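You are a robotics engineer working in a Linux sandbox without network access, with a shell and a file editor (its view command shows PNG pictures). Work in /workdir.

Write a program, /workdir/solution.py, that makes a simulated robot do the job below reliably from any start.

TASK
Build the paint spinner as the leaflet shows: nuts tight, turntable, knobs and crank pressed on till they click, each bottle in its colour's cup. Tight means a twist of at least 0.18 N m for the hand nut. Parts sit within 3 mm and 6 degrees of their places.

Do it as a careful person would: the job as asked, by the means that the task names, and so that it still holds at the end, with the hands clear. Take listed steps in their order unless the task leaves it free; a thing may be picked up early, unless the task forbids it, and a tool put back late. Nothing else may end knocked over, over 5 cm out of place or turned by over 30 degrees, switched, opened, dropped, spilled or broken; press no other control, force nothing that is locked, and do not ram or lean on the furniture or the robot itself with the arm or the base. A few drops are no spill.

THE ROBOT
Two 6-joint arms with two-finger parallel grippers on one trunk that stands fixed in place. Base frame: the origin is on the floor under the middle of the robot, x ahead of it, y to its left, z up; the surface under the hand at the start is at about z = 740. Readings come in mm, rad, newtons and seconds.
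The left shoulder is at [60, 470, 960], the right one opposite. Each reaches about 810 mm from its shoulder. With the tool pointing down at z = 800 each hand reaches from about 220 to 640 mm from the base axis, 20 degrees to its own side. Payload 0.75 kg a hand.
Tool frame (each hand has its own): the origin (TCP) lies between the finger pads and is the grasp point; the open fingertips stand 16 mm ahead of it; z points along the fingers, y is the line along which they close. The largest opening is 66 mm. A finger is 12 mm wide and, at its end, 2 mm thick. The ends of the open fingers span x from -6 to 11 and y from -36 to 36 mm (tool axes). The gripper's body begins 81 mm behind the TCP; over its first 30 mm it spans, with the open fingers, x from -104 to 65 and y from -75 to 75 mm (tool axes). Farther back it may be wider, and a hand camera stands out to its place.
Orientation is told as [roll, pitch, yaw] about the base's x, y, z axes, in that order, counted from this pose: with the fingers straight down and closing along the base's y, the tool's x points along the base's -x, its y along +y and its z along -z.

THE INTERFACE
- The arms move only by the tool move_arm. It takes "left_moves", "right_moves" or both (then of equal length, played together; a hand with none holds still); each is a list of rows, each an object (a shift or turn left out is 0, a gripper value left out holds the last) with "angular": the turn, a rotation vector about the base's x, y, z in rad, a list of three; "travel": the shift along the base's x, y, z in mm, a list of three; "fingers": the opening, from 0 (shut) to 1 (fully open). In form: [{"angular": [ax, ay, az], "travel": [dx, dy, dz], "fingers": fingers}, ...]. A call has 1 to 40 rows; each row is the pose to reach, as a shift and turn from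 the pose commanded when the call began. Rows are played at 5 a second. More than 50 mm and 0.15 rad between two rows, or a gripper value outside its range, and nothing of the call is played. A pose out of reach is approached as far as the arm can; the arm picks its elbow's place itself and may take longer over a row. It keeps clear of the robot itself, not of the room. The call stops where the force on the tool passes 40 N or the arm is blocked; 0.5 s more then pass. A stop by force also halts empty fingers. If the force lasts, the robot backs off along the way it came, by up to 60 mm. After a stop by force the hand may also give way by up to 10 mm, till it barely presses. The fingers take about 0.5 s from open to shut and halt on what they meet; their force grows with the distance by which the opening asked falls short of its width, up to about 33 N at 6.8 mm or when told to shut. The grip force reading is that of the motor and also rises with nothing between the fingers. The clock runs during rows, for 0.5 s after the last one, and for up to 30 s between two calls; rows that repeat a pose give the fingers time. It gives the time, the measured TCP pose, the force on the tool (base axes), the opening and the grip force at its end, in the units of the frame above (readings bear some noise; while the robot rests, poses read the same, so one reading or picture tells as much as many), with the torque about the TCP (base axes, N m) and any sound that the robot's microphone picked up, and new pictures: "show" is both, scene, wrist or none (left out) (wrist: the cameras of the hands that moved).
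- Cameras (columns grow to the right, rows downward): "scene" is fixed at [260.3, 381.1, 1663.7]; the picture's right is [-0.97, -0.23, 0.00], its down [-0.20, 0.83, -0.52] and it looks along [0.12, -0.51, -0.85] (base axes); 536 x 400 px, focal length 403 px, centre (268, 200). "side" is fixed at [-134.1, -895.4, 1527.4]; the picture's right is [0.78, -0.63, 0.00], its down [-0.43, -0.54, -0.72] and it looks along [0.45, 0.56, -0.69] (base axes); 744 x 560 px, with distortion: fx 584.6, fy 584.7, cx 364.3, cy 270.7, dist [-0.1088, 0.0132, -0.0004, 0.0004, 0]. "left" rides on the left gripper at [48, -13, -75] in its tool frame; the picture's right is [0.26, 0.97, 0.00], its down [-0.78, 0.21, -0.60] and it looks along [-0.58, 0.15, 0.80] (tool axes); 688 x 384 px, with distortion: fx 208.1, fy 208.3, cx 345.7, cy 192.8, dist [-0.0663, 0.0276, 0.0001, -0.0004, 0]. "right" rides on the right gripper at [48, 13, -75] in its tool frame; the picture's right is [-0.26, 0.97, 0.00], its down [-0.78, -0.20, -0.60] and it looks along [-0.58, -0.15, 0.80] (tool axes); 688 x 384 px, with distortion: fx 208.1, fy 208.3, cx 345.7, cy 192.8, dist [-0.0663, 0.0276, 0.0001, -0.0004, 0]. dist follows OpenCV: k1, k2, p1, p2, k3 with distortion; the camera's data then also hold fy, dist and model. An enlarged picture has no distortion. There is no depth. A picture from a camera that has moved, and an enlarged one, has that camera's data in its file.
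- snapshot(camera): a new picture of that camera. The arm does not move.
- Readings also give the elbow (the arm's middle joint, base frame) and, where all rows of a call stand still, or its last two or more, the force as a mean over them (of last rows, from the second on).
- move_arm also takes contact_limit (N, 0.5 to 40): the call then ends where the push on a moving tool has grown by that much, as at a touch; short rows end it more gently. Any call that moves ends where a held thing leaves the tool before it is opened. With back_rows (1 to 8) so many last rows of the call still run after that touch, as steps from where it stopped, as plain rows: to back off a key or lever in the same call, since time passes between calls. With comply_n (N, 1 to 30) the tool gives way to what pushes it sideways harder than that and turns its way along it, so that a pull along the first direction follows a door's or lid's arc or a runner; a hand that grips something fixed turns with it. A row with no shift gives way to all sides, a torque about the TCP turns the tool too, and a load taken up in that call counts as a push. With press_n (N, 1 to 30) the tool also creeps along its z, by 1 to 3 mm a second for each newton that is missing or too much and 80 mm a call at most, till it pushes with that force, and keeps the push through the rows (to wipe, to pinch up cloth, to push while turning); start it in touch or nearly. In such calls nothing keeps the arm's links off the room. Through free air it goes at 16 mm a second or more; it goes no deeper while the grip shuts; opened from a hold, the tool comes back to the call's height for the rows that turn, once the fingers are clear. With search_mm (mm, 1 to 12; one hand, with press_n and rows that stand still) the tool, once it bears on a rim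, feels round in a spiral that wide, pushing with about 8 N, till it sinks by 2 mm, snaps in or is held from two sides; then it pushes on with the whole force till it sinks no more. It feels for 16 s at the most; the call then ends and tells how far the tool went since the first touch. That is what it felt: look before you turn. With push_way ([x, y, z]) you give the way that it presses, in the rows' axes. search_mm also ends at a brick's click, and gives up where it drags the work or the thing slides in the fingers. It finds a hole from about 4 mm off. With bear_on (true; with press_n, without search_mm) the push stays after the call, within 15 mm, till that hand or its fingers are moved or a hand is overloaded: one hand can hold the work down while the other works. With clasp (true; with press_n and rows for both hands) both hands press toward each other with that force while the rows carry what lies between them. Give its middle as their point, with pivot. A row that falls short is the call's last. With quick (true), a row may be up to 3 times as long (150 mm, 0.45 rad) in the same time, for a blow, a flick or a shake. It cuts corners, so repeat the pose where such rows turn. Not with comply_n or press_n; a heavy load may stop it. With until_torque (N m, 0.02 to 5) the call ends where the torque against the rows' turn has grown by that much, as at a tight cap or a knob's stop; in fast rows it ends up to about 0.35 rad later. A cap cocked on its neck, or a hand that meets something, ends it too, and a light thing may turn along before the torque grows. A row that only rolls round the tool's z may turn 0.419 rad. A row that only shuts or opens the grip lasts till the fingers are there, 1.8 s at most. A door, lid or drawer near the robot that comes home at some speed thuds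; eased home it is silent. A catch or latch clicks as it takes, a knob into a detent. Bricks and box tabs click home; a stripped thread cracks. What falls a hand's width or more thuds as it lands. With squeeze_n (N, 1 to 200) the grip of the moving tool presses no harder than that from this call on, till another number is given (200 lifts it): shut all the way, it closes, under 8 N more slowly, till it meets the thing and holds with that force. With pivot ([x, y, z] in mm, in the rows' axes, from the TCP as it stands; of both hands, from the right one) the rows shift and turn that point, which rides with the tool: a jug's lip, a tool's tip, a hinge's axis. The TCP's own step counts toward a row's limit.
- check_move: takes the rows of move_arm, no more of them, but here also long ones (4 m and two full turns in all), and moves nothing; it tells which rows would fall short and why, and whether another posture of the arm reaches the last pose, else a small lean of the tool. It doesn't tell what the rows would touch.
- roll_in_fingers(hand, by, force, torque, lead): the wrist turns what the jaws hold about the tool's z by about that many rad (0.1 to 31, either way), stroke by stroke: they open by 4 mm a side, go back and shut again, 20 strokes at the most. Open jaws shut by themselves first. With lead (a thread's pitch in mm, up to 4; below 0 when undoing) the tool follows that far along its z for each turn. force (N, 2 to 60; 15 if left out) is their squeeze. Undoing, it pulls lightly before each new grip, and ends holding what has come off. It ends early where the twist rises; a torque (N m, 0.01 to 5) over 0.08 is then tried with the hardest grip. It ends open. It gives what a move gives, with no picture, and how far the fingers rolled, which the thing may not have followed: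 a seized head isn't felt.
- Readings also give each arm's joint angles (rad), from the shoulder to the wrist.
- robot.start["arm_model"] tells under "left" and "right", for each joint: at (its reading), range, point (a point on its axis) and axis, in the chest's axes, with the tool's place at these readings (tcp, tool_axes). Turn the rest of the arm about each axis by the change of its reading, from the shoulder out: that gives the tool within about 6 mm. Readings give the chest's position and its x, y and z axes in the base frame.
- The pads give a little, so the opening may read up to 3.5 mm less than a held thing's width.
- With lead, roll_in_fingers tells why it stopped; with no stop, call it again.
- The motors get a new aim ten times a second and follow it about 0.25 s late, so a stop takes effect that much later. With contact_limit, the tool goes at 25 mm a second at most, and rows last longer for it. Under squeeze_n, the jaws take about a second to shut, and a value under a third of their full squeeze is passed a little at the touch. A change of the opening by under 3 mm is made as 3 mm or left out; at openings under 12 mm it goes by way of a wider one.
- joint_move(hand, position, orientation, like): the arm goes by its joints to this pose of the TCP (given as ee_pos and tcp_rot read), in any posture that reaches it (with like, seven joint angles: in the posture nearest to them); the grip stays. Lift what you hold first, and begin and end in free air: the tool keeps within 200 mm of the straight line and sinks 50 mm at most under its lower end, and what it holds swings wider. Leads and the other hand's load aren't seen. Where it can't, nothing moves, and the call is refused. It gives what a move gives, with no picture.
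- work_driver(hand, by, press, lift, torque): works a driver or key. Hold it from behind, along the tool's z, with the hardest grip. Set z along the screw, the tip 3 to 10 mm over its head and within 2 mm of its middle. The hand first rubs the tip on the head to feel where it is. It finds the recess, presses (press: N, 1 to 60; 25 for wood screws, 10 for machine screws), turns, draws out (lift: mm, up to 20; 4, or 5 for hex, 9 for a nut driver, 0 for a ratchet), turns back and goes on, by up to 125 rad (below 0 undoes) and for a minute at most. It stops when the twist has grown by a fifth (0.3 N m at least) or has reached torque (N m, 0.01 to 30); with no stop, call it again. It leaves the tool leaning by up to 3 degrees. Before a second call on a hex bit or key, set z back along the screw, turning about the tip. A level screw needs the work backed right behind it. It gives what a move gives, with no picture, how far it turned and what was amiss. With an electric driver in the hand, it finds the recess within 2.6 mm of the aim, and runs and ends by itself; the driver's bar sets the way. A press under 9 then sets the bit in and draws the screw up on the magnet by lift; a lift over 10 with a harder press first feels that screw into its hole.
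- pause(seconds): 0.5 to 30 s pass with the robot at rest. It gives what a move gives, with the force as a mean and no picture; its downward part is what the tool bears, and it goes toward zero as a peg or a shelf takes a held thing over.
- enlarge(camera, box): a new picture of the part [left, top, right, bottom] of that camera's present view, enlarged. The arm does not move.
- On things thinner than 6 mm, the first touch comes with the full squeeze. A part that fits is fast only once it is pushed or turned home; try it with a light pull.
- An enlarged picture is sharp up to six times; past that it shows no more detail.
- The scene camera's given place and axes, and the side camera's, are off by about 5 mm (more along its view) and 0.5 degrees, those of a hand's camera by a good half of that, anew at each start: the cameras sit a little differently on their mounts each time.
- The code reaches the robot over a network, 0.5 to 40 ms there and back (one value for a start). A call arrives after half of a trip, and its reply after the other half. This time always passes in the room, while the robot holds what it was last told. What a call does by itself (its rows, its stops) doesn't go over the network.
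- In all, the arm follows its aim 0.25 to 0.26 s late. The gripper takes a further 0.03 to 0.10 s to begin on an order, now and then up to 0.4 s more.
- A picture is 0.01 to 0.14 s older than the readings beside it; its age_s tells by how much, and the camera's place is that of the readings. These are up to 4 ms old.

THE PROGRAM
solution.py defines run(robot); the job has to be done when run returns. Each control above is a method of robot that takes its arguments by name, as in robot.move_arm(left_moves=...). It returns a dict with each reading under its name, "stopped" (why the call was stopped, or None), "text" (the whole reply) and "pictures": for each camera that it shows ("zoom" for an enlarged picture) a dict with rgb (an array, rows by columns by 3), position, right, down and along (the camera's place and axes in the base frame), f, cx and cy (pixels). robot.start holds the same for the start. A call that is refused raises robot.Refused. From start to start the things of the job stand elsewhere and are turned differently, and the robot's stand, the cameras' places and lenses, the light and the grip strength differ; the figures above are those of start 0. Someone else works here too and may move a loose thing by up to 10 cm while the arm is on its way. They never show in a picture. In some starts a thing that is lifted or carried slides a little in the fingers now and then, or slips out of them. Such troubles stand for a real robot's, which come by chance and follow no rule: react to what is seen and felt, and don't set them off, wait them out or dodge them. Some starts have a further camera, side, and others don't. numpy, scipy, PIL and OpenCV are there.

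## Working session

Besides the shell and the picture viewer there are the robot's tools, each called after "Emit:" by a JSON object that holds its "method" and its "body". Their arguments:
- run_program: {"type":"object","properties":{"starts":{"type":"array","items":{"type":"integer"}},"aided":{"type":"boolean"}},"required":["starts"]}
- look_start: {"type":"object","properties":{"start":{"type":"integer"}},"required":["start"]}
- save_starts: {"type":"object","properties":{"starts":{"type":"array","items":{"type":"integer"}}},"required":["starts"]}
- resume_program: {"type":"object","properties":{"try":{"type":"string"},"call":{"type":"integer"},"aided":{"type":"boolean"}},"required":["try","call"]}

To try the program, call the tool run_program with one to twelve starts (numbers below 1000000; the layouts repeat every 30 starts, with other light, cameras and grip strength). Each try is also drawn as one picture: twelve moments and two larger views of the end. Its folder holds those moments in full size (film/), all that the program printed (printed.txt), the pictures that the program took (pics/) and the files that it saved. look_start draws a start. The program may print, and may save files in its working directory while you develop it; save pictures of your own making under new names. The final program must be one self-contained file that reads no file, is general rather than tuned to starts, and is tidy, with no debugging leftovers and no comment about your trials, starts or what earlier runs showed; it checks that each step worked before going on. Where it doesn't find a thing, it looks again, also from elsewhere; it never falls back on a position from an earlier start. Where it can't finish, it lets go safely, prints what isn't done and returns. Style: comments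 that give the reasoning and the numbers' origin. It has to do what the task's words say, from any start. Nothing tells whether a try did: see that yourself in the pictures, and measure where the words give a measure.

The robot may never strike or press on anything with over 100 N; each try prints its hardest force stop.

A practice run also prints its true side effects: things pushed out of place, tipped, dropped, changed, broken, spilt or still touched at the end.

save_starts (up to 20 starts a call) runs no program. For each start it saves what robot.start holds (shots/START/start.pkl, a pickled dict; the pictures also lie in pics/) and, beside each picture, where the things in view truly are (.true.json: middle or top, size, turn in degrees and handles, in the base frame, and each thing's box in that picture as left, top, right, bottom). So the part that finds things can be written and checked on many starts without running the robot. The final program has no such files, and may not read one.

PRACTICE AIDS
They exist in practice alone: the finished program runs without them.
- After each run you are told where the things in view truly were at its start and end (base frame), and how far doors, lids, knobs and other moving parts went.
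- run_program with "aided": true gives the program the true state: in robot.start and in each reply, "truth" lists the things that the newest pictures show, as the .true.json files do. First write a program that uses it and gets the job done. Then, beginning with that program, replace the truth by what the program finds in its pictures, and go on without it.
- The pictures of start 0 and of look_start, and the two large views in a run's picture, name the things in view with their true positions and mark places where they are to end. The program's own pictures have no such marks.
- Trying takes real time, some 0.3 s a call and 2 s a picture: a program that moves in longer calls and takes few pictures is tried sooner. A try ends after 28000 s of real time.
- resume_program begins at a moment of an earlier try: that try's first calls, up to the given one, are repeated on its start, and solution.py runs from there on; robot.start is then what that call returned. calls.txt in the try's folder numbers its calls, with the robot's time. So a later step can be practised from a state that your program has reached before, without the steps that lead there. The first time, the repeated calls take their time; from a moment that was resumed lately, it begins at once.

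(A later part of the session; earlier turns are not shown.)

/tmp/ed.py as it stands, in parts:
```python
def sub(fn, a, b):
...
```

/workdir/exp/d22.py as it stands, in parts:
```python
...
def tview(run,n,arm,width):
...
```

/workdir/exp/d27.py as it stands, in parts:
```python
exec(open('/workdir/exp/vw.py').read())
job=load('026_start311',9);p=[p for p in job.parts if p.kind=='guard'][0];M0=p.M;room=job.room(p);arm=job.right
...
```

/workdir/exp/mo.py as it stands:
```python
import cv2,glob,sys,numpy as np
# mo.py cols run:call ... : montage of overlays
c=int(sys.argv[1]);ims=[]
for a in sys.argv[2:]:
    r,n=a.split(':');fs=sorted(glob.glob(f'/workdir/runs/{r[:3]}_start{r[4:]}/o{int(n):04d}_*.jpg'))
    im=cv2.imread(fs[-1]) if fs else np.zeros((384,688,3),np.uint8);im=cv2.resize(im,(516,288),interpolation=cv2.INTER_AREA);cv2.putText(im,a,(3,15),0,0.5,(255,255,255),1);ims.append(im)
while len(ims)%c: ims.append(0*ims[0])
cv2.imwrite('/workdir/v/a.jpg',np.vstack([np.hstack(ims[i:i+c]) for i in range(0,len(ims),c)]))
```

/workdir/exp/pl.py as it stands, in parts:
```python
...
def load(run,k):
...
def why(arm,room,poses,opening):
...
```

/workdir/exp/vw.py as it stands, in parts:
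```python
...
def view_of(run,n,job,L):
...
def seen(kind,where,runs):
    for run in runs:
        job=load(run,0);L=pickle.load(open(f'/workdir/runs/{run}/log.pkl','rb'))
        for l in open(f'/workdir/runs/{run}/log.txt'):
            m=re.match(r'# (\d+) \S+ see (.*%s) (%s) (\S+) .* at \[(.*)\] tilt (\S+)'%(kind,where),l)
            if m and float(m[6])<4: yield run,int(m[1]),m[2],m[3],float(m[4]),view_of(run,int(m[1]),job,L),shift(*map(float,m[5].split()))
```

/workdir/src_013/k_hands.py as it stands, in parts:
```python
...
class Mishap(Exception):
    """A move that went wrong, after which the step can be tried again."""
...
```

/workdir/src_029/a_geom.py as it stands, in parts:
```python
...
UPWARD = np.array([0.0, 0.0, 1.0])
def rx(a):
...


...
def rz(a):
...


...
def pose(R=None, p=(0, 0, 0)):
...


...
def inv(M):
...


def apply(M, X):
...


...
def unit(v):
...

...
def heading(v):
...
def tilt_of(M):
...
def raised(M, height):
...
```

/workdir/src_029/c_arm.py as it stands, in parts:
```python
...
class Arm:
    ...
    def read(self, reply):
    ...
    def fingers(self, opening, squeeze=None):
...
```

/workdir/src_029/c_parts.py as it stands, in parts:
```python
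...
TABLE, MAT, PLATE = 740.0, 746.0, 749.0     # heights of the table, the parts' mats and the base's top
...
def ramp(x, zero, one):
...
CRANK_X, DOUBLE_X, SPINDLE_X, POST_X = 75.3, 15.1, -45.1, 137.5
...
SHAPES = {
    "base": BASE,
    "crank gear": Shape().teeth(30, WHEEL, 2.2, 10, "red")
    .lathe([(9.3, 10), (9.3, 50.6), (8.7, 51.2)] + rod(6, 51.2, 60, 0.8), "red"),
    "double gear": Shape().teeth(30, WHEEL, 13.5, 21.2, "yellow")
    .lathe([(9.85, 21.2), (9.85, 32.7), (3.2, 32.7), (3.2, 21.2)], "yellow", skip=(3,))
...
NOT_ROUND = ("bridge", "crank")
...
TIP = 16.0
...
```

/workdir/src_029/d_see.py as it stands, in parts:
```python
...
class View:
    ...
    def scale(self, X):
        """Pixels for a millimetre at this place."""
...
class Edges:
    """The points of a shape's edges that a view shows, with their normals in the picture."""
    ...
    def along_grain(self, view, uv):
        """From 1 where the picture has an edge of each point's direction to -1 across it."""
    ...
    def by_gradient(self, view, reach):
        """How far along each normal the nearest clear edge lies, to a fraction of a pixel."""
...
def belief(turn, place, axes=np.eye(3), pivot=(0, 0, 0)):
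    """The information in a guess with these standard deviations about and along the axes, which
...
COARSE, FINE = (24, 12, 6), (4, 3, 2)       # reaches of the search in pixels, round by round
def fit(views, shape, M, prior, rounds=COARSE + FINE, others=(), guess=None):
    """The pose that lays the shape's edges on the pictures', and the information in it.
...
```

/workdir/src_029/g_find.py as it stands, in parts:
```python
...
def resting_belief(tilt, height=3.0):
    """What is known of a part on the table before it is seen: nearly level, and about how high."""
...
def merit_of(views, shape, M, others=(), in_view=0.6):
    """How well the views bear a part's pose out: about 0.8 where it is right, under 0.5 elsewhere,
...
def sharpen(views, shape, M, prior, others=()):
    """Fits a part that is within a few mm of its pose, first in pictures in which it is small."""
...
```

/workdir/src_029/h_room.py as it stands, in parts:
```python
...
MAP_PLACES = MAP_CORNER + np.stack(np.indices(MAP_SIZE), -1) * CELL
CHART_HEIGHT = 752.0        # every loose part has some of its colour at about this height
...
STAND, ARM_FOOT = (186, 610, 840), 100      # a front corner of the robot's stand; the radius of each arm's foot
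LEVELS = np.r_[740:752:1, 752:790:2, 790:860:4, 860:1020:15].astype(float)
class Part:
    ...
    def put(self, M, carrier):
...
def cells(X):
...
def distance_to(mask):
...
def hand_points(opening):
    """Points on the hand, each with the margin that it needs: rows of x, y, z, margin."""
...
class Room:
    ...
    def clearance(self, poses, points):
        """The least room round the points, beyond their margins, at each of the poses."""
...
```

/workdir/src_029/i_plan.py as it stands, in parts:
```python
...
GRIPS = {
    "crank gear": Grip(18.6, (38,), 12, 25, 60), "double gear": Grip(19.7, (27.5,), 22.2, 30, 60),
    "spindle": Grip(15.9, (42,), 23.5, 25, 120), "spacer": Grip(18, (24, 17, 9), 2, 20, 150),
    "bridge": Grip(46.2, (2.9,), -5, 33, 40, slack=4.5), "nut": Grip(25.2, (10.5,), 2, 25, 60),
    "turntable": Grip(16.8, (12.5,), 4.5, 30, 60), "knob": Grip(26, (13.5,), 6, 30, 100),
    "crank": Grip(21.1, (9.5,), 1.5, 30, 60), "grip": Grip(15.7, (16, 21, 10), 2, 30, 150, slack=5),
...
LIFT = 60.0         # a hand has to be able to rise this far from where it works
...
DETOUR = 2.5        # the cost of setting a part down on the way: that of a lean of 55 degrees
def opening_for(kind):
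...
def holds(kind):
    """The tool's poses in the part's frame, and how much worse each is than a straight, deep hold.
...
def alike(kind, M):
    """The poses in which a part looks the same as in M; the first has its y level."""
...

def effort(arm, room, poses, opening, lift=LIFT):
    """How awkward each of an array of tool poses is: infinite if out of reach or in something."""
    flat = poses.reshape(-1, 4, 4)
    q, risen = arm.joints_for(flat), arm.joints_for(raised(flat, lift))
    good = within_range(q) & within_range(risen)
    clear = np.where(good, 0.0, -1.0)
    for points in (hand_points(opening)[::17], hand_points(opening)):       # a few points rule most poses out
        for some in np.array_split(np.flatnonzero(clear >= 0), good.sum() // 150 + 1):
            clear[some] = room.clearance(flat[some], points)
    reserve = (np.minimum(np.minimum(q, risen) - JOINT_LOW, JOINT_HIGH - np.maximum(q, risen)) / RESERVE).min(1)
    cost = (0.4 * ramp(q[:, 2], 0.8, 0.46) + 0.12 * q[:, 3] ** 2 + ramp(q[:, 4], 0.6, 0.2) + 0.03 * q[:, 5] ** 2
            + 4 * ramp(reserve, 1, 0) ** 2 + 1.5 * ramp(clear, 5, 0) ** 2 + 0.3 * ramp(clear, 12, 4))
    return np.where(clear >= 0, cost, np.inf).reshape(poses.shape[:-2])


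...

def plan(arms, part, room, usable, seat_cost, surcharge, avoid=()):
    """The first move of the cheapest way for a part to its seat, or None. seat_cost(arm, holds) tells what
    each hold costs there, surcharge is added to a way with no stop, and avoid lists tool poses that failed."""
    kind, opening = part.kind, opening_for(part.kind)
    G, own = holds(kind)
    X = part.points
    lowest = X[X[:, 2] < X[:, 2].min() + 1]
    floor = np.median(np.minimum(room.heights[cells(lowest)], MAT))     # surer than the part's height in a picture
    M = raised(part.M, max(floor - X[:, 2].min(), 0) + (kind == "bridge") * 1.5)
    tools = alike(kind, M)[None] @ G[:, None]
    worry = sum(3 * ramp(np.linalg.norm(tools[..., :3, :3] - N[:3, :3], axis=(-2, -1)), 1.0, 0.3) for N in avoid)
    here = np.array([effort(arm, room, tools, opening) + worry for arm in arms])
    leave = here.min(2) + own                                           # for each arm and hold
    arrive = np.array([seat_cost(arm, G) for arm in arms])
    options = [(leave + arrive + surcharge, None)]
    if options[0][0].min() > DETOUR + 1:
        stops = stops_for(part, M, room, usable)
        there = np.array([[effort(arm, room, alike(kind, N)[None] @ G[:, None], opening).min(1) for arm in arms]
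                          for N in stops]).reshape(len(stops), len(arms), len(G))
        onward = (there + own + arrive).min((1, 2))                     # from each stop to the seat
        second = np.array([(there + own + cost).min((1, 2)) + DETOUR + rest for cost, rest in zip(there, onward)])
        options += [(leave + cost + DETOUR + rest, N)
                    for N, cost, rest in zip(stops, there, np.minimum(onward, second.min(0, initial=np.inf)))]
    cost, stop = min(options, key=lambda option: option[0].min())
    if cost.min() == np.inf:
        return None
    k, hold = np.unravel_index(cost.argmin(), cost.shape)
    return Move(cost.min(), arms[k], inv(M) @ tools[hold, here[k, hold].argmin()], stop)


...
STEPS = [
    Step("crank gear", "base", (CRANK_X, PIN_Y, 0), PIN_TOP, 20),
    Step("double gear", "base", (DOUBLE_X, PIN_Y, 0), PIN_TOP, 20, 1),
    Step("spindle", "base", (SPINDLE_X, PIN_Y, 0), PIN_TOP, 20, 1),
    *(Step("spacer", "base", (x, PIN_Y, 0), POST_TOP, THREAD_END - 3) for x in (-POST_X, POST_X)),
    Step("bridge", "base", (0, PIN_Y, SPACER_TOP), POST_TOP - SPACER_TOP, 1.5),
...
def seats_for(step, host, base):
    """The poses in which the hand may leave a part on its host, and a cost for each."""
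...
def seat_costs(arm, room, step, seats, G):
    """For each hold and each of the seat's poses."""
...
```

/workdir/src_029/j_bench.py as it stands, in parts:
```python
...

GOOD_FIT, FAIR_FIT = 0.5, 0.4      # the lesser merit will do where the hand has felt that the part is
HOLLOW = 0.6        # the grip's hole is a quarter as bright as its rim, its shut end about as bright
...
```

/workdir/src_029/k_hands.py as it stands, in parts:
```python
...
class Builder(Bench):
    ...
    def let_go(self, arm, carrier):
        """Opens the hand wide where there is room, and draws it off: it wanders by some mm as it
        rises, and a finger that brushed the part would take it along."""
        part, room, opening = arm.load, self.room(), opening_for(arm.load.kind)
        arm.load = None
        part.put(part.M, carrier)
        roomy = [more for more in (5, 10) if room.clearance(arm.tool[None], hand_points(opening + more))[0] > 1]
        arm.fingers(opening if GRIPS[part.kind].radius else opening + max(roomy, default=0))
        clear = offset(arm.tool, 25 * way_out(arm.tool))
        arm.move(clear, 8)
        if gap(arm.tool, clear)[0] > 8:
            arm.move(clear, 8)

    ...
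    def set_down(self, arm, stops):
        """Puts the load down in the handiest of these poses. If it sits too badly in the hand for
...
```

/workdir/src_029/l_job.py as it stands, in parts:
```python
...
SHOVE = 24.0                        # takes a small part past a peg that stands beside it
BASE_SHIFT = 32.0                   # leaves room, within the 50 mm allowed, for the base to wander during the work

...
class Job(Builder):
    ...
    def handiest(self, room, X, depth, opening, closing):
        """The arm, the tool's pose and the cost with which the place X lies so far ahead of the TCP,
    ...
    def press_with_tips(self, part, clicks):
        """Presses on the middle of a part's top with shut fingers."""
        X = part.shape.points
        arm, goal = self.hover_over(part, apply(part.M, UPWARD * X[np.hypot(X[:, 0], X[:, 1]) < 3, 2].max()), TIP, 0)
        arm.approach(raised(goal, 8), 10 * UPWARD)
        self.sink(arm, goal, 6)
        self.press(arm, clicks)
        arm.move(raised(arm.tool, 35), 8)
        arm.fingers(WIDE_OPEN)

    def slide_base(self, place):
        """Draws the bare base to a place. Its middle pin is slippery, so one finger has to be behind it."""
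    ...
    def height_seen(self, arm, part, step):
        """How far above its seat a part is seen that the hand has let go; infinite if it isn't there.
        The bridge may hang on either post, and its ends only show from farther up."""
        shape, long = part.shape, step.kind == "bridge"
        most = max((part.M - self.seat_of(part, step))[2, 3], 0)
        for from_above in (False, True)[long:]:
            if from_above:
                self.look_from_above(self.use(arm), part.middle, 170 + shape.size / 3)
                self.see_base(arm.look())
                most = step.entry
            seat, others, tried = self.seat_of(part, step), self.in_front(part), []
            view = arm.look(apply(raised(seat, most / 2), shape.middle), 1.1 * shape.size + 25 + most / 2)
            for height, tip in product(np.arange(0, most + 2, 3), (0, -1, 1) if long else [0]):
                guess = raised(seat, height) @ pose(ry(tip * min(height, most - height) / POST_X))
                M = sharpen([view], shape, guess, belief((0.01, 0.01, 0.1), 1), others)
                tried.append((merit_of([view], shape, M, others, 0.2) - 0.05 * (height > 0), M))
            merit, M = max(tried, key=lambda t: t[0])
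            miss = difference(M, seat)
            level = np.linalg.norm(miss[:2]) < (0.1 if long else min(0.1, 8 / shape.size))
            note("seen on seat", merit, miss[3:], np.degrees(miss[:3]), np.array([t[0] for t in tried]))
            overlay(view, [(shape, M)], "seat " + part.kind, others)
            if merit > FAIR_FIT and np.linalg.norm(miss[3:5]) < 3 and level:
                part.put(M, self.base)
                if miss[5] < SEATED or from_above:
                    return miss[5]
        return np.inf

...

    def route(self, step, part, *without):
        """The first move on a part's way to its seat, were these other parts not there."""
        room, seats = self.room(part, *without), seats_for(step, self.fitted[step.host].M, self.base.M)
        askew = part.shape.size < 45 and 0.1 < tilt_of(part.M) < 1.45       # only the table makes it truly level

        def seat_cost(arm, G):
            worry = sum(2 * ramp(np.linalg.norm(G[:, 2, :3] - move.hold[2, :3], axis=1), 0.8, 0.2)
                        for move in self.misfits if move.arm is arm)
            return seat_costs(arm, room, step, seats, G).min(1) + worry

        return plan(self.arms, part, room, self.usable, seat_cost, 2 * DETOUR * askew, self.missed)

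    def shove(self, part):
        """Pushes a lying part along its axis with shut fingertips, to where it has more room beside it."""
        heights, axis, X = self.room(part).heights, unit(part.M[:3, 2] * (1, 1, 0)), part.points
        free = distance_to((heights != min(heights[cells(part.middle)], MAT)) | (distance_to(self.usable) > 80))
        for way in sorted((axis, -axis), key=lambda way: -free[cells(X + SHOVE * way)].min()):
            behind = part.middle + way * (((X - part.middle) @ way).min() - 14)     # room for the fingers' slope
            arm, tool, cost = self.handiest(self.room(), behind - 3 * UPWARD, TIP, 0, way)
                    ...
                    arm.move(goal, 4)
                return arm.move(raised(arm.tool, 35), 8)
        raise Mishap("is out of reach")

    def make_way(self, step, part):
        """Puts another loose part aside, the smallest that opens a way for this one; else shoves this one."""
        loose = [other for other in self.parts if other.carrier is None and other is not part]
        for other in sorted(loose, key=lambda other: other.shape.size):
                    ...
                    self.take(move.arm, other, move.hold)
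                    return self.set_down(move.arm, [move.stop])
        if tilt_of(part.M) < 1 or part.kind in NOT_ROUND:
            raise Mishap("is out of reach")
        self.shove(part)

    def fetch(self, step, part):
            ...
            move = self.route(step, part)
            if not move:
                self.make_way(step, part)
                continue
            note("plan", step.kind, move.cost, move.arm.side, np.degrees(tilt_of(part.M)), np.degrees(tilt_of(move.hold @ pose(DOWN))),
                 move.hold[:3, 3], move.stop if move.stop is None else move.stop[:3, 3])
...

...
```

```bash
cd /workdir && cat exp/pl.py; cat src/h_room.py; rm -f v/a.jpg; python3 exp/mo.py 2 029_341:1085 029_341:1090
```

```text
import sys,os,pickle
os.chdir('/tmp');src=open('/workdir/solution.py').read();exec(src)
def load(run,k):
    job=Job.__new__(Job);restore(job,f'/workdir/runs/{run}/ck_{k}.pkl',None);return job
def why(arm,room,poses,opening):
    flat=poses.reshape(-1,4,4);q=arm.joints_for(flat);a=within_range(q);b=within_range(arm.joints_for(raised(flat,LIFT)))
    c=room.clearance(flat[a],hand_points(opening)) if a.any() else np.array([-99])
    print(arm.side,len(flat),'range',a.sum(),'lift',(a&b).sum(),'clear max',c.max(),'n clear',(c>=0).sum())
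    return q,a,c
if __name__=='__main__':
    s=pickle.load(open('/workdir/shots/0/start.pkl','rb'))['arm_model']['right']
    print([j['range'] for j in (s['joints'] if 'joints' in s else [])] or s.keys())
    for run,k,kind in(('015_start11',8,'guard'),('015_start7',11,'dish')):
        job=load(run,k);p=[p for p in job.parts if p.kind==kind][0];room=job.room(p);G,own=holds(kind)
        print(run,p.M[:3,3],np.degrees(tilt_of(p.M)),job.base.M[:3,3])
        step=[s for s in STEPS if s.kind==kind][0];seats=seats_for(step,job.fitted[step.host].M,job.base.M)
        for arm in job.arms:
            why(arm,room,alike(kind,p.M)[None]@G[:,None],opening_for(kind))
            print(' seat',end=' ');why(arm,room,seats[0][None]@G[:,None],opening_for(kind))
        h=room.heights;im=cv2.applyColorMap(np.clip((h-738)*2,0,255).astype(np.uint8),cv2.COLORMAP_TURBO);cv2.circle(im,[int(k) for k in cells(p.M[:3,3])[::-1]],int(p.shape.size/4),(255,255,255),1)
        cv2.imwrite(f'/tmp/{kind}.png',im[::-1,::-1][40:400,100:750])
    cv2.imwrite('/workdir/v/a.jpg',np.vstack([cv2.imread('/tmp/guard.png'),cv2.imread('/tmp/dish.png')]))


# ---------------------------------------------------------------------------------------------
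# A map of the table, and of how much room there is above it.
# ---------------------------------------------------------------------------------------------

CELL, MAP_CORNER, MAP_SIZE = 2.0, np.array([40.0, -1100]), (460, 850)
MAP_PLACES = MAP_CORNER + np.stack(np.indices(MAP_SIZE), -1) * CELL
CHART_HEIGHT = 752.0        # every loose part has some of its colour at about this height
PEG_TOP = 758.0             # the wooden pegs on the mats
UNSEEN = 1000.0             # nothing on the table is higher than the leaflet, at 985
STAND, ARM_FOOT = (186, 610, 840), 100      # a front corner of the robot's stand; the radius of each arm's foot
LEVELS = np.r_[740:752:1, 752:790:2, 790:860:4, 860:1020:15].astype(float)


class Part:
    """A part whose pose rides with its carrier: a hand, the base or nothing."""

    def __init__(self, kind, M):
        self.kind, self.shape, self.carrier, self.local = kind, SHAPES[kind], None, M
        self.rest = M           # its last pose on the table

    @property
    def M(self):
        return self.local if self.carrier is None else self.carrier.M @ self.local

    def put(self, M, carrier):
        self.carrier, self.local = carrier, M if carrier is None else inv(carrier.M) @ M

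    @property
    def middle(self):
        return apply(self.M, self.shape.middle)

    @property
    def points(self):
        return apply(self.M, self.shape.points)


def cells(X):
    return tuple(np.clip((X[..., k] - MAP_CORNER[k]) / CELL + 0.5, 0, MAP_SIZE[k] - 1).astype(int) for k in (0, 1))


def distance_to(mask):
    return np.minimum(cv2.distanceTransform((~mask).astype(np.uint8), cv2.DIST_L2, 5), 1e4) * CELL


def patch_areas(mask):
    """For each cell, the area of the patch that it belongs to."""
    _, labels, stats, _ = cv2.connectedComponentsWithStats(mask.astype(np.uint8))
    return stats[labels, cv2.CC_STAT_AREA] * CELL ** 2 * mask


def footprint(X):
    """The cells under the convex hull of these points."""
    hull = cv2.convexHull(np.stack(cells(X)[::-1], -1).astype(np.int32))
    return cv2.fillConvexPoly(np.zeros(MAP_SIZE, np.uint8), hull, 1) > 0


def map_to_picture(view, z):
    lens = np.array([[view.f, 0, view.centre[0]], [0, view.f, view.centre[1]], [0, 0, 1]])
    return lens @ view.pose[:3, :3].T @ np.c_[(0, CELL, 0), (CELL, 0, 0), np.r_[MAP_CORNER, z] - view.eye]


def laid_flat(view, image, z):
    """A view's image on the map's grid, as if all that it shows lay at this height."""
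    return cv2.warpPerspective((image * (1 - view.hidden)).astype(np.float32), map_to_picture(view, z),
                               MAP_SIZE[::-1], flags=cv2.INTER_LINEAR | cv2.WARP_INVERSE_MAP)


def colour_chart(views, colours):
    """For each colour, the share of the views that show it at each cell. Tall things that only
    look like parts, such as the leaflet's drawings, fall on other cells in each view."""
    seen, chart = 0, dict.fromkeys(colours, 0)
    for view in views:
        seen = seen + laid_flat(view, 1, CHART_HEIGHT)
        for colour in colours:
            chart[colour] = chart[colour] + laid_flat(view, view.colour(colour), CHART_HEIGHT)
        view.maps.clear()
    return {colour: total / np.maximum(seen, 2.5) for colour, total in chart.items()}


def height_map(views, chart, parts):
    """The heights of all but the parts. Nothing stands in the way of a ray that ends on bare
    table, on a mat or on a known part; two views have to agree on that."""
    steps = np.array([CHART_HEIGHT, 765, 780, 800, 825, 855, 900, 950])
    passes = np.zeros((len(steps),) + MAP_SIZE, np.float32)
    mats = patch_areas(chart["mat"] > 0.5) > 5000               # the leaflet has small patches of their grey
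    near_mats = (distance_to(mats) < 25).astype(np.float32)
    for view in views:
        mat = view.colour("mat") * cv2.warpPerspective(near_mats, map_to_picture(view, MAT), tuple(view.size))
        bare = (view.colour("wood") + mat > 0.4).astype(np.uint8)
        for part in parts:
            outline = cv2.convexHull(np.clip(view.project(part.points[::3]), -2e4, 2e4).astype(np.int32))
            cv2.polylines(cv2.fillConvexPoly(bare, outline, 1), [outline], True, 1, 7)
        specks = np.ones((int(9 * view.f / (view.eye[2] - TABLE)) | 1,) * 2)        # paint, print and borders
        bare = cv2.morphologyEx(cv2.morphologyEx(bare, cv2.MORPH_OPEN, np.ones((3, 3))), cv2.MORPH_CLOSE, specks)
        passes += np.maximum.accumulate([laid_flat(view, bare, z) for z in steps])
        view.maps.clear()
    heights = np.r_[steps, UNSEEN][(passes < 1.5).sum(0)].astype(np.float32)
    wood = patch_areas(chart["wood"] > 0.3)
    pegs = (wood > 0) & (wood < 1200) & ~np.any([footprint(part.points) for part in parts], axis=0)
    low = np.where(distance_to(mats) < distance_to(wood >= 1200) + CELL, np.where(pegs, PEG_TOP, MAT), TABLE)
    laid_out = np.concatenate([MAP_PLACES[mats]] + [part.points[::20, :2] for part in parts])
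    across = np.linalg.eigh(np.cov(laid_out.T))[1][:, 0]
    across *= np.sign(across[0])
    in_front = MAP_PLACES @ across < np.percentile(laid_out @ across, 20)       # the table's edge and the gap before it
    heights = np.where((heights == CHART_HEIGHT) | in_front | (distance_to(mats) < 12), low, heights).astype(np.float32)
    heights[(abs(MAP_PLACES) < STAND[:2]).all(-1)] = STAND[2]
    for shoulder in SHOULDER.values():
        cv2.circle(heights, [int(k) for k in cells(shoulder)[::-1]], int(ARM_FOOT / CELL), UNSEEN, -1)
    return heights


def with_margin(X, margin):
    return np.c_[X, np.broadcast_to(margin, len(X))]


@cache
def hand_points(opening):
    """Points on the hand, each with the margin that it needs: rows of x, y, z, margin."""
    fingers = np.concatenate(finger_points(opening, np.r_[16:-20:-3, -20:-71:-8]))
    body = [with_margin(box_points(low, high, spacing), spacing / 2)
            for (low, high), spacing in zip(HAND_BOXES, (14, 9, 18, 14, 18, 20))]
    return np.concatenate([with_margin(fingers, 1 + 0.05 * (TIP - fingers[:, 2]))] + body)


class Room:
    """Tells how far points are, sideways, from whatever is higher than they."""

    def __init__(self, heights, parts):
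        self.heights = heights.copy()
        for part in parts:
            X = part.points
            np.maximum.at(self.heights, cells(X), np.maximum(X[:, 2], heights[cells(X)] + 1))   # it may have been seen too low
        self.field = np.zeros((len(LEVELS) + 1,) + MAP_SIZE, np.uint8)      # in quarters of a mm
        for k, level in enumerate(LEVELS):
            self.field[k + 1] = np.minimum(4 * distance_to(self.heights > level), 255)

    def clearance(self, poses, points):
        """The least room round the points, beyond their margins, at each of the poses."""
        X = points[:, :3] @ np.swapaxes(poses[:, :3, :3], 1, 2) + poses[:, None, :3, 3]
        level = np.searchsorted(LEVELS, X[..., 2] - points[:, 3] + 1)     # the fingertips may just touch the table
        return (self.field[(level, *cells(X))] / 4 - CELL / 2 - points[:, 3]).min(1)
```

View /workdir/v/a.jpg

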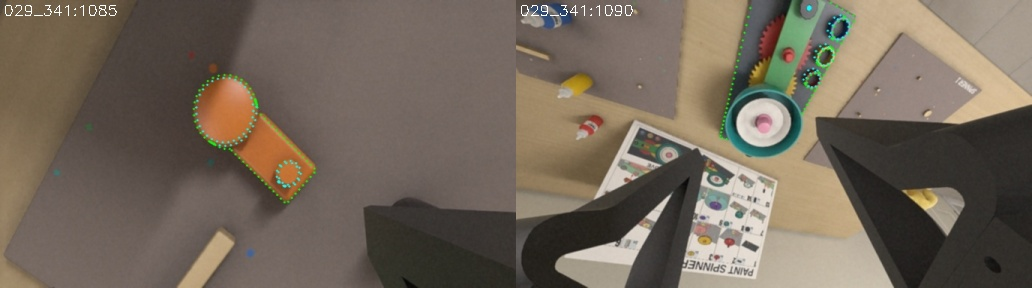

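```bash
cd /workdir && cat > exp/d30.py <<'E'
exec(open('/workdir/exp/vw.py').read())
job=load('029_start341',12);p=[p for p in job.parts if p.kind=='crank'][0];print(p.M[:3,3],np.degrees(heading(p.M[:3,0])))
p.put(pose(rz(heading(p.M[:3,0])),(173.5,-635,745)),None)
room=job.room(p);G,own=holds('crank');arm=job.right
T=alike('crank',p.M)[None]@G[:,None]
q,a,c=why(arm,room,T,opening_for('crank'))
flat=T.reshape(-1,4,4)[a];H=hand_points(opening_for('crank'))
for k in np.argsort(-c)[:8]:
    M=flat[k];X=apply(M,H[:,:3]);lv=np.searchsorted(LEVELS,X[:,2]-H[:,3]+1);cl=room.field[(lv,*cells(X))]/4-1-H[:,3];j=cl.argmin()
    print(c[k],M[:3,2],q[a][k],H[j],X[j],room.heights[cells(X[j])])
print([(o.kind,o.middle) for o in job.parts if o.carrier is None])
h=room.heights;im=cv2.applyColorMap(np.clip((h-738)*2,0,255).astype(np.uint8),cv2.COLORMAP_TURBO);cv2.circle(im,[int(k) for k in cells(p.M[:3,3])[::-1]],5,(255,255,255),1)
im=cv2.resize(im[::-1,::-1][160:,450:800],None,fx=1.6,fy=1.6,interpolation=0)
f=cv2.imread(sorted(glob.glob('/workdir/runs/029_start341/film/*'))[-1]);f=cv2.resize(f,(int(f.shape[1]*480/f.shape[0]),480))
cv2.imwrite('/workdir/v/a.jpg',np.hstack([im,f]))
E
rm -f v/a.jpg; python3 exp/d30.py; ls runs/029_start341/film runs/029_start341/pics | head -30
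```

```text
[ 174.38 -637.08  743.09] -17.839263289098728
right 161 range 120 lift 114 clear max -5.5 n clear 0
-5.5 [-0.12  0.13 -0.98] [-0.92  0.2   2.53 -0.04  0.58 -0.11] [ 56.67 -16.   -90.     4.5 ] [ 137.   -618.53  870.38] 1000.0
-5.5 [-0.12  0.13 -0.98] [-0.92  0.2   2.53 -0.04  0.58 -0.11] [ 56.67 -16.   -90.     4.5 ] [ 136.9  -618.42  869.57] 1000.0
-8.0 [-0.33  0.1  -0.94] [-0.77  0.31  2.44 -0.25  0.71 -0.3 ] [-118.     5.6  -93.     7. ] [ 315.21 -674.72  810.62] 806.6016
-8.0 [-0.48  0.15 -0.87] [-0.72  0.4   2.32 -0.27  0.91 -0.24] [-118.      5.6  -103.67    7.  ] [ 329.46 -679.31  797.16] 794.49164
-8.0 [-0.48  0.15 -0.87] [-0.72  0.4   2.32 -0.28  0.9  -0.24] [-118.      5.6  -103.67    7.  ] [ 328.61 -679.03  795.6 ] 795.9122
-8.0 [-0.48  0.15 -0.87] [-0.72  0.41  2.33 -0.28  0.9  -0.24] [-118.      5.6  -103.67    7.  ] [ 327.8  -678.77  794.13] 806.63916
-8.0 [-0.33  0.1  -0.94] [-0.77  0.3   2.44 -0.25  0.72 -0.31] [-118.      5.6  -103.67    7.  ] [ 319.48 -676.1   822.96] 815.3651
-8.0 [-0.33  0.1  -0.94] [-0.77  0.29  2.44 -0.25  0.73 -0.31] [-118.     5.6  -93.     7. ] [ 316.6  -675.17  814.63] 806.59344
[('crank', array([ 185.57, -638.88,  755.5 ])), ('blue bottle', array([ 322.58, -673.32,  783.13])), ('red bottle', array([ 511.43, -716.82,  781.04])), ('yellow bottle', array([ 421.68, -693.02,  784.1 ])), ('grip', array([ 250.32, -642.92,  759.84]))]
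runs/029_start341/film:
00_0s.png
01_51s.png
02_106s.png
03_193s.png
04_325s.png
05_503s.png
06_809s.png
07_1004s.png
08_1246s.png
09_1537s.png
10_1892s.png
11_2219s.png

runs/029_start341/pics:
000_left.json
000_left.png
000_right.json
000_right.png
000_scene.json
000_scene.png
000_side.json
000_side.png
004_zoom.json
004_zoom.png
006_zoom.json
006_zoom.png
009_zoom.json
009_zoom.png
011_zoom.json
```

View /workdir/v/a.jpg

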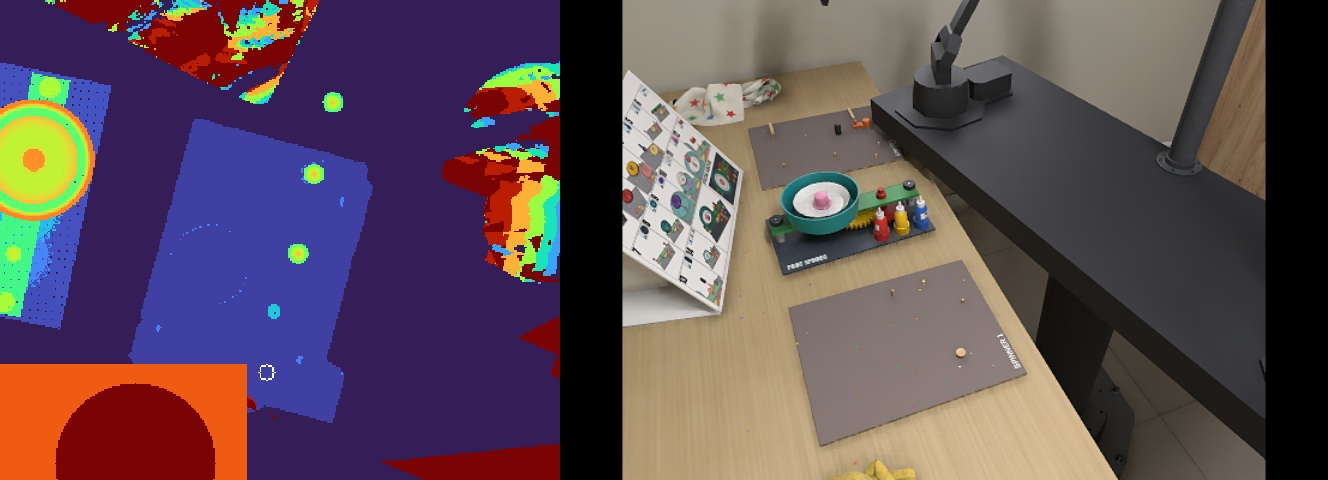

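```bash
cd /workdir && cat > exp/d30.py <<'E'
exec(open('/workdir/exp/vw.py').read())
job=load('029_start341',12);job.missed,job.misfits=[],[];p=[p for p in job.parts if p.kind=='crank'][0]
p.put(pose(rz(heading(p.M[:3,0])),(173.5,-635,745)),None);step=STEPS[12]
loose=[o for o in job.parts if o.carrier is None and o is not p]
for w in [[o] for o in loose]+[loose]:
    m=job.route(step,p,*w);print([o.kind for o in w],m and (m.cost,m.hold[:3,2],m.stop))
h=job.heights;k=(abs(MAP_PLACES)<(246,670)).all(-1)&~(abs(MAP_PLACES)<STAND[:2]).all(-1)&(h>760);print(k.sum());h[k]=740
m=job.route(step,p);print(m and (m.cost,m.hold[:3,2],m.stop))
E
python3 exp/d30.py
```

```text
['blue bottle'] None
['red bottle'] None
['yellow bottle'] None
['grip'] None
['blue bottle', 'red bottle', 'yellow bottle', 'grip'] None
42
(np.float64(2.0432361735753966), array([-0.09,  0.15, -0.98]), None)
```

```bash
cd /workdir && cat > exp/d31.py <<'E'
exec(open('/workdir/exp/vw.py').read())
for s in (337,351,353,330,336,339):
    job=self=load(f'029_start{s}',0);part=[p for p in job.parts if p.kind=='grip'][0]
    heights, axis, X = self.room(part).heights, unit(part.M[:3, 2] * (1, 1, 0)), part.points
    free = distance_to((heights != min(heights[cells(part.middle)], MAT)) | (distance_to(self.usable) > 80))
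    for way in (axis,-axis):
        behind = part.middle + way * (((X - part.middle) @ way).min() - 14)
        print(s,part.middle,heights[cells(part.middle)],free[cells(X)].min(),free[cells(X + SHOVE * way)].min(),self.handiest(self.room(), behind - 3 * UPWARD, TIP, 0, way)[2])
E
python3 exp/d31.py; for s in 337 345 350; do grep -c . runs/029_start$s/log.txt; done; awk '/CHECKPOINT/{c=$NF} /^# .*(mishap|insert:)/{print substr(FILENAME,15,3)" "c": "substr($0,3,90)}' runs/029_start3{37,51,45,32,53,30,36,39,43,48,50}/log.txt
```

```text
337 [ 362.91 -424.65  754.55] 746.0 12.0 12.0 -5.414079781787017
337 [ 362.91 -424.65  754.55] 746.0 12.0 12.0 -5.678624027953249
351 [ 400.25 -654.79  745.65] 740.0 47.94419 33.987595 -5.705436908226733
351 [ 400.25 -654.79  745.65] 740.0 47.94419 44.3938 -5.592153585449156
353 [ 411.12 -495.11  750.99] 746.0 4.0 2.0 -5.696033579971654
353 [ 411.12 -495.11  750.99] 746.0 4.0 4.0 -5.589613192926466
330 [ 350.61 -752.    749.16] 740.0 14.7876 0.0 -5.35989375005565
330 [ 350.61 -752.    749.16] 740.0 14.7876 35.181396 inf
336 [ 708.82 -592.79  750.67] 740.0 20.7876 41.544193 inf
336 [ 708.82 -592.79  750.67] 740.0 20.7876 0.0 -3.4885255285796193
339 [ 392.66 -543.73  753.12] 746.0 10.0 32.362797 inf
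339 [ 392.66 -543.73  753.12] 746.0 10.0 0.0 -5.7041533168554
1299
1246
1722
351 5: 294 452s mishap is out of reach
351 5: 304 474s mishap is out of reach
351 5: 314 498s mishap is out of reach
351 6: 569 975s mishap wasn't between the fingers
351 7: 714 1158s mishap sits badly in the hand
351 12: 1110 1803s insert: has tipped in the fingers
351 12: 1111 1805s mishap has tipped in the fingers
345 4: 279 452s mishap can't be seen in the hand
345 8: 765 1356s mishap blocked the fingers
353 5: 331 535s mishap stopped in row 4 (right hand): the held thing left the tool; the commanded
353 7: 607 1044s insert: has slid off
353 7: 608 1045s mishap has slid off
353 11: 1171 1900s mishap wasn't between the fingers
353 11: 1208 1966s insert: can't be seen in the hand
353 11: 1209 1968s mishap can't be seen in the hand
353 14: 1387 2231s insert: can't be seen in the hand
353 14: 1388 2233s mishap can't be seen in the hand
353 14: 1393 2241s mishap sits badly in the hand
339 6: 466 797s mishap stopped in row 10 (right hand): the held thing left the tool; the commande
339 6: 485 839s mishap stopped in row 11 (right hand): the held thing left the tool; the commande
350 0: 143 256s mishap sits badly in the hand
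350 1: 201 353s mishap stopped in row 3 (right hand): the held thing left the tool; the commanded
350 6: 505 842s mishap wasn't between the fingers
350 6: 514 856s mishap wasn't between the fingers
350 8: 1028 1722s insert: won't go on
350 8: 1029 1724s mishap won't go on
350 13: 1371 2221s insert: won't go on
350 13: 1372 2223s mishap won't go on
```

```bash
cd /workdir && grep 'plan bridge' runs/0[12]*_start{351,111,81,337,67,97}/log.txt 2>/dev/null | cut -c1-150; cat > exp/d32.py <<'E'
exec(open('/workdir/exp/vw.py').read())
run='029_start351';job=load(run,5);job.missed,job.misfits=[],[];p=[p for p in job.parts if p.kind=='bridge'][0]
L=pickle.load(open(f'/workdir/runs/{run}/log.pkl','rb'));v=view_of(run,293,job,L)
p.put(fit([v],p.shape,p.M,resting_belief(0.2,10),COARSE)[0],None);p.put(sharpen([v],p.shape,p.M,resting_belief(0.1,5)),None);print(p.M)
room=job.room(p);G,own=holds('bridge');arm=job.right
X=p.points;print('lowest',X[:,2].min(),np.median(np.minimum(room.heights[cells(X[X[:,2]<X[:,2].min()+1])],MAT)))
T=raised(p.M,1.5+max(740-X[:,2].min(),0))[None,None]@G[:,None]
q,a,c=why(arm,room,T,opening_for('bridge'))
step=STEPS[5];sc=seat_costs(arm,room,step,seats_for(step,job.base.M,job.base.M),G).min(1)[a]
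flat=T.reshape(-1,4,4)[a];H=hand_points(opening_for('bridge'))
for k in np.argsort(-c)[:14]:
    M=flat[k];X=apply(M,H[:,:3]);lv=np.searchsorted(LEVELS,X[:,2]-H[:,3]+1);cl=room.field[(lv,*cells(X))]/4-1-H[:,3];j=cl.argmin()
    print(c[k],sc[k],G[a][k][:3,3],G[a][k][:3,2],H[j],X[j],room.heights[cells(X[j])])
print(job.route(step,p))
E
python3 exp/d32.py; rm -f v/a.jpg; python3 exp/mo.py 2 029_351:290 029_351:294 029_351:327 029_351:334
```

```text
runs/029_start351/log.txt:# 324 521s plan bridge 2.90 right 20.60 0.00 [51.  -0.  17.2] None
runs/020_start111/log.txt:# 298 449s plan bridge 2.36 right 21.05 0.00 [51.   0.  17.2] None
runs/018_start81/log.txt:# 298 480s plan bridge 2.18 right 20.88 0.00 [51.   0.  17.2] None
runs/018_start81/log.txt:# 321 524s plan bridge 0.98 right 19.30 0.00 [31.  -0.  15.4] None
runs/029_start337/log.txt:# 310 474s plan bridge 0.07 right 19.50 0.00 [-1.  0. 11.] None
runs/019_start67/log.txt:# 295 457s plan bridge 0.07 right 18.66 0.00 [-1.  0. 11.] None
runs/020_start97/log.txt:# 296 458s plan bridge 0.07 right 18.59 0.00 [-1.  0. 11.] None
[[  -0.98    0.19    0.07  602.16]
 [  -0.21   -0.92   -0.34 -575.6 ]
 [  -0.01   -0.35    0.94  747.85]
 [   0.      0.      0.      1.  ]]
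lowest 738.7860557551157 740.0
right 240 range 144 lift 144 clear max -0.25 n clear 0
-0.25 0.10640400449913133 [51.   0.  17.2] [ 0.  0. -1.] [  42.    42.  -160.4   10. ] [ 613.36 -677.17  902.04] 740.0
-2.0 0.09988121655721134 [33.47  0.   16.81] [-0.17  0.   -0.98] [-6.  30.1 16.   1. ] [ 572.22 -610.7   739.77] 740.0
-2.0 0.09988201240197739 [33.16  0.   15.04] [-0.17  0.   -0.98] [-6.  27.6 16.   1. ] [ 571.92 -607.74  738.99] 740.0
-2.0 0.09832411713677222 [35.83  0.   16.  ] [-0.34  0.   -0.94] [-6.  27.6 16.   1. ] [ 572.25 -607.91  739.62] 740.0
-2.0 0.09581973898359898 [53.16  0.   15.04] [-0.17  0.   -0.98] [-6.  27.6 16.   1. ] [ 552.35 -611.86  738.86] 740.0
-2.0 0.09481612704031644 [55.83  0.   16.  ] [-0.34  0.   -0.94] [-6.  27.6 16.   1. ] [ 552.68 -612.03  739.49] 740.0
-2.0 0.0963059334543047 [33.95 -0.   16.68] [-0.34  0.   -0.94] [  8.  -27.6  16.    1. ] [ 572.25 -607.91  739.62] 740.0
-2.0 0.10640380187364233 [51.   0.  15.4] [ 0.  0. -1.] [-6.  27.6 16.   1. ] [ 551.73 -612.4   739.95] 740.0
-2.0 0.09581916234703106 [53.47  0.   16.81] [-0.17  0.   -0.98] [-6.  30.1 16.   1. ] [ 552.65 -614.82  739.64] 740.0
-2.0 0.10103614214376055 [53.95 -0.   16.68] [-0.34  0.   -0.94] [  8.  -27.6  16.    1. ] [ 552.68 -612.03  739.49] 740.0
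-2.0 0.06641321101493523 [51.19 -0.   15.38] [-0.17  0.   -0.98] [ -1.38 -30.1   16.     1.  ] [ 561.98 -612.8   739.57] 740.0
-2.0 0.06637821023156557 [51.5  -0.   17.16] [-0.17  0.   -0.98] [  8.  -30.1  16.    1. ] [ 552.65 -614.82  739.64] 740.0
-2.15 0.11041941805413345 [38.02  0.   14.78] [-0.5   0.   -0.87] [-6.3  31.3  13.    1.15] [ 572.11 -612.    739.69] 740.0
-2.15 inf [-10.04   0.    13.21] [-0.64  0.   -0.77] [-6.3  27.9  13.    1.15] [ 620.83 -598.08  740.1 ] 740.0
None
```

View /workdir/v/a.jpg

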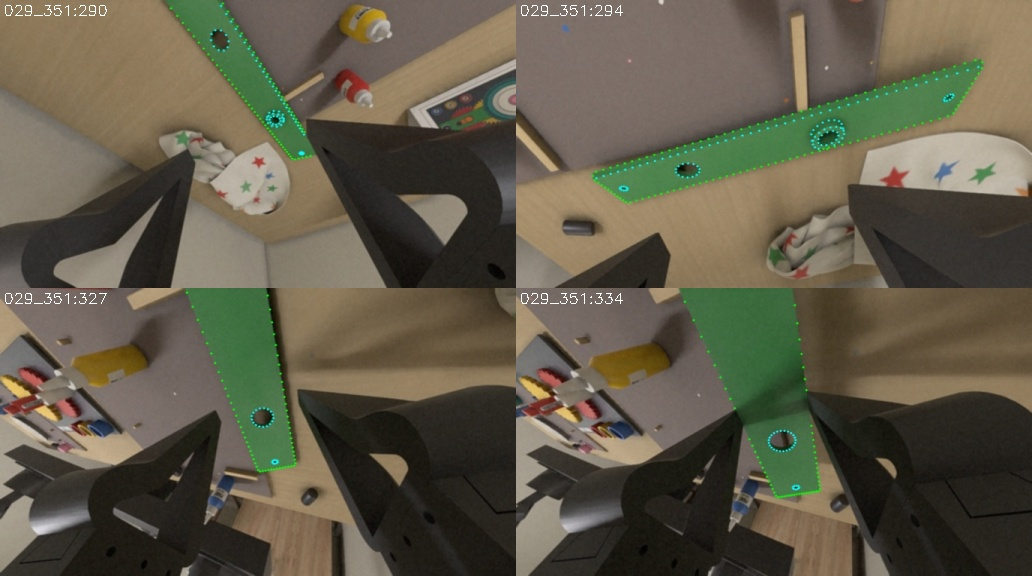

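```bash
cd /workdir && cat > /tmp/e.py <<'E'
exec(open('/workdir/exp/ed.py').read())
# stand shadow
sub('h_room.py','''    heights = np.where((heights == CHART_HEIGHT) | in_front |''','''    in_front |= (abs(MAP_PLACES) < np.add(STAND[:2], 80)).all(-1)               # and what the stand hides
    heights = np.where((heights == CHART_HEIGHT) | in_front |''')
# leeway
sub('i_plan.py','def effort(arm, room, poses, opening, lift=LIFT):','def effort(arm, room, poses, opening, lift=LIFT, leeway=0.0):')
sub('i_plan.py','clear[some] = room.clearance(flat[some], points)','clear[some] = room.clearance(flat[some], points) + leeway')
sub('i_plan.py','''def plan(arms, part, room, usable, seat_cost, surcharge, avoid=()):
    """The first move of the cheapest way for a part to its seat, or None. seat_cost(arm, holds) tells what
    each hold costs there, surcharge is added to a way with no stop, and avoid lists tool poses that failed."""''','''def plan(arms, part, room, usable, seat_cost, surcharge, avoid=(), leeway=0.0):
    """The first move of the cheapest way for a part to its seat, or None. seat_cost(arm, holds) tells
    what each hold costs there, surcharge is added to a way with no stop, avoid lists tool poses that
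    failed, and leeway is how much of its margin the hand may give up where it takes the part."""''')
sub('i_plan.py','effort(arm, room, tools, opening) + worry','effort(arm, room, tools, opening, leeway=leeway) + worry')
sub('l_job.py','def route(self, step, part, *without):','def route(self, step, part, *without, leeway=0.0):')
sub('l_job.py','2 * DETOUR * askew, self.missed)','2 * DETOUR * askew, self.missed, leeway)')
sub('l_job.py','''BASE_SHIFT = 32.0 ''','''BRUSH = 2.05                        # just over the fingertips' margin: they alone may then brush on something
BASE_SHIFT = 32.0 ''')
sub('l_job.py','''        """Pushes a lying part along its axis with shut fingertips, to where it has more room beside it."""''','''        """Pushes a lying part along its axis with shut fingertips, if it then has more room. Tells whether it did."""''')
sub('l_job.py','''                return arm.move(raised(arm.tool, 35), 8)
        raise Mishap("is out of reach")
''','''                arm.move(raised(arm.tool, 35), 8)
                return True
        return False
''')
sub('l_job.py','''        """Puts another loose part aside, the smallest that opens a way for this one; else shoves this one."""''','''        """Puts another loose part aside, the smallest that opens a way for this one; else shoves this one.
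        Tells whether it did either."""''')
sub('l_job.py','''                    return self.set_down(move.arm, [move.stop])
        if tilt_of(part.M) < 1 or part.kind in NOT_ROUND:
            raise Mishap("is out of reach")
        self.shove(part)
''','''                    self.set_down(move.arm, [move.stop])
                    return True
        return tilt_of(part.M) > 1 and part.kind not in NOT_ROUND and self.shove(part)
''')
sub('l_job.py','''            if not move:
                self.make_way(step, part)
                continue
''','''            if not move and self.make_way(step, part):
                continue
            move = move or self.route(step, part, leeway=BRUSH)
            if not move:
                raise Mishap("is out of reach")
''')
# guard
sub('k_hands.py','arm.fingers(opening if GRIPS[part.kind].radius else opening + max(roomy, default=0))','arm.fingers(opening if part.kind == "dish" else opening + max(roomy, default=0))')
sub('l_job.py','''        The bridge may hang on either post, and its ends only show from farther up."""''','''        The bridge may hang on either post, and its ends only show from farther up; a cocked guard
        still fits fairly from close by."""''')
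sub('l_job.py','''            if merit > FAIR_FIT and np.linalg.norm(miss[3:5]) < 3 and level:''','''            least = CLEAR_FIT if step.kind == "guard" and not from_above else FAIR_FIT
            if merit > least and np.linalg.norm(miss[3:5]) < 3 and level:''')
sub('j_bench.py','GOOD_FIT, FAIR_FIT = 0.5, 0.4      # the lesser merit will do where the hand has felt that the part is','CLEAR_FIT, GOOD_FIT, FAIR_FIT = 0.78, 0.5, 0.4      # the least will do where the hand has felt that the part is')
E
python3 /tmp/e.py && ./build.sh exp/dbg.py exp/e7.py && cat > exp/d33.py <<'E'
import sys;sys.argv.append('x');exec(open('/workdir/exp/d22.py').read())
sh=SHAPES['bridge'];FL=pose(rx(np.pi),(0,0,5.8))
def both(v,M):
    out=[]
    for N in (M,M@FL):
        N=sharpen([v],sh,N,belief(0.01,2));out.append(round(float(merit_of([v],sh,N,(),0.05)),2))
    return out
for s in (337,351,341,345,332,353,330,336,339,343,348,350):
    run=f'029_start{s}';job=load(run,5);p=[p for p in job.parts if p.kind=='bridge'][0];L=pickle.load(open(f'/workdir/runs/{run}/log.pkl','rb'))
    n=int(re.search(r'# (\d+) \S+ see bridge tell_roll',open(f'/workdir/runs/{run}/log.txt').read())[1])
    v=view_of(run,n-1,job,L);M=sharpen([v],sh,fit([v],sh,p.M,resting_belief(0.2,10),COARSE)[0],resting_belief(0.1,5))
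    print(s,both(v,M),both(view_of(run,n,job,L),M))
job=load('026_start311',6);arm=job.right;M0=job.fitted['bridge'].M
ns=[int(l.split()[0]) for l in open('/workdir/runs/025_start311/calls.txt') if 'enlarge' in l]
for n in [n for n in ns if 455<n<540]:
    v=tview('025_start311',n,arm,66);M=sharpen([v],sh,fit([v],sh,M0,belief((0.01,0.01,0.2),(15,15,1)),COARSE)[0],belief(0.02,3));print(n,round(v.scale(M[:3,3]),1),both(v,M),both(v,M@pose(rz(np.pi))))
E
python3 exp/d33.py
```

```text
2680 solution.py
337 [0.95, 1.0] [0.92, 1.0]
351 [0.96, 1.0] [0.91, 1.0]
341 [0.96, 0.99] [0.91, 1.0]
345 [0.97, 0.98] [0.96, 1.0]
332 [0.96, 0.99] [0.92, 0.99]
353 [0.97, 1.0] [0.95, 1.0]
330 [0.96, 0.99] [0.93, 1.0]
336 [0.95, 0.97] [0.94, 1.0]
339 [0.95, 0.97] [0.94, 1.0]
343 [0.97, 0.99] [0.94, 1.0]
348 [0.97, 0.99] [0.96, 1.0]
350 [0.96, 0.99] [0.96, 1.0]
456 4.4 [0.4, 0.6] [0.44, 0.6]
457 1.4 [0.41, 0.52] [0.4, 0.52]
460 1.3 [0.42, 0.51] [0.41, 0.51]
474 0.8 [0.9, 0.99] [0.86, 0.99]
475 1.0 [0.89, 0.99] [0.86, 0.99]
478 24.6 [0.0, 0.0] [0.0, 0.0]
481 25.3 [0.0, 0.0] [0.0, 0.0]
487 25.9 [0.0, 0.0] [0.0, 0.0]
490 2.2 [0.84, 0.97] [0.82, 0.97]
491 7.6 [0.91, 0.97] [0.92, 0.97]
492 8.1 [0.89, 0.96] [0.87, 0.96]
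495 9.9 [0.6, 0.64] [0.6, 0.64]
507 10.8 [0.58, 0.68] [0.58, 0.68]
511 2.0 [0.64, 0.79] [0.66, 0.79]
512 6.4 [0.6, 0.67] [0.52, 0.67]
513 8.2 [0.58, 0.65] [0.56, 0.65]
515 2.1 [0.64, 0.79] [0.68, 0.79]
524 2.0 [0.66, 0.78] [0.67, 0.78]
535 2.0 [0.65, 0.79] [0.67, 0.79]
```

```bash
cd /workdir && python3 - <<'E'
s=open('exp/d33.py').read()
i=s.index('def both');j=s.index('for s in')
s=s[:i]+'''def both(v,M):
    M=sharpen([v],sh,M,belief(0.01,2));E=Edges(v,sh,M,spacing=2);X=apply(inv(M),E.X);k=(X[:,2]>11.5)&(np.hypot(X[:,0]-SPINDLE_X,X[:,1])>10)
    if k.sum()<5: return None
    f,w=E.by_gradient(v,3);g=E.along_grain(v,E.uv)
    return int(k.sum()),round(float(g[k].mean()),2),round(float(((abs(f)<1.5)*(w>0)*ramp(g,0,0.5))[k].mean()),2)
'''+s[j:].replace("455<n<540","470<n<600")
open('exp/d34.py','w').write(s)
E
python3 exp/d34.py
```

```text
337 (62, 0.78, 0.76) (122, 0.62, 0.79)
351 (62, 0.75, 0.83) (122, 0.56, 0.71)
341 (62, 0.81, 0.95) (122, 0.86, 0.98)
345 (62, 0.8, 0.99) (122, 0.87, 0.96)
332 (62, 0.77, 0.94) (122, 0.87, 0.98)
353 (61, 0.74, 0.92) (122, 0.85, 0.95)
330 (62, 0.79, 0.94) (122, 0.87, 0.97)
336 (61, 0.78, 0.93) (122, 0.88, 0.99)
339 (62, 0.82, 0.99) (122, 0.86, 0.98)
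343 (62, 0.79, 0.95) (122, 0.84, 0.96)
348 (61, 0.8, 0.92) (122, 0.88, 0.96)
350 (62, 0.82, 0.96) (122, 0.82, 0.93)
474 0.8 (31, 0.57, 0.51) (31, -0.01, 0.04)
475 1.0 (38, 0.56, 0.49) (38, 0.0, 0.03)
478 24.6 None None
481 25.3 None None
487 25.9 None None
490 2.2 (45, 0.49, 0.44) None
491 7.6 None None
492 8.1 None None
495 9.9 None None
507 10.8 None None
511 2.0 (79, 0.33, 0.41) None
512 6.4 None None
513 8.2 None None
515 2.1 (81, 0.3, 0.35) None
524 2.0 (79, 0.28, 0.4) None
535 2.0 (79, 0.31, 0.35) None
546 2.0 (79, 0.29, 0.29) None
555 2.0 (80, 0.31, 0.37) None
566 6.7 None None
594 6.7 None None
```

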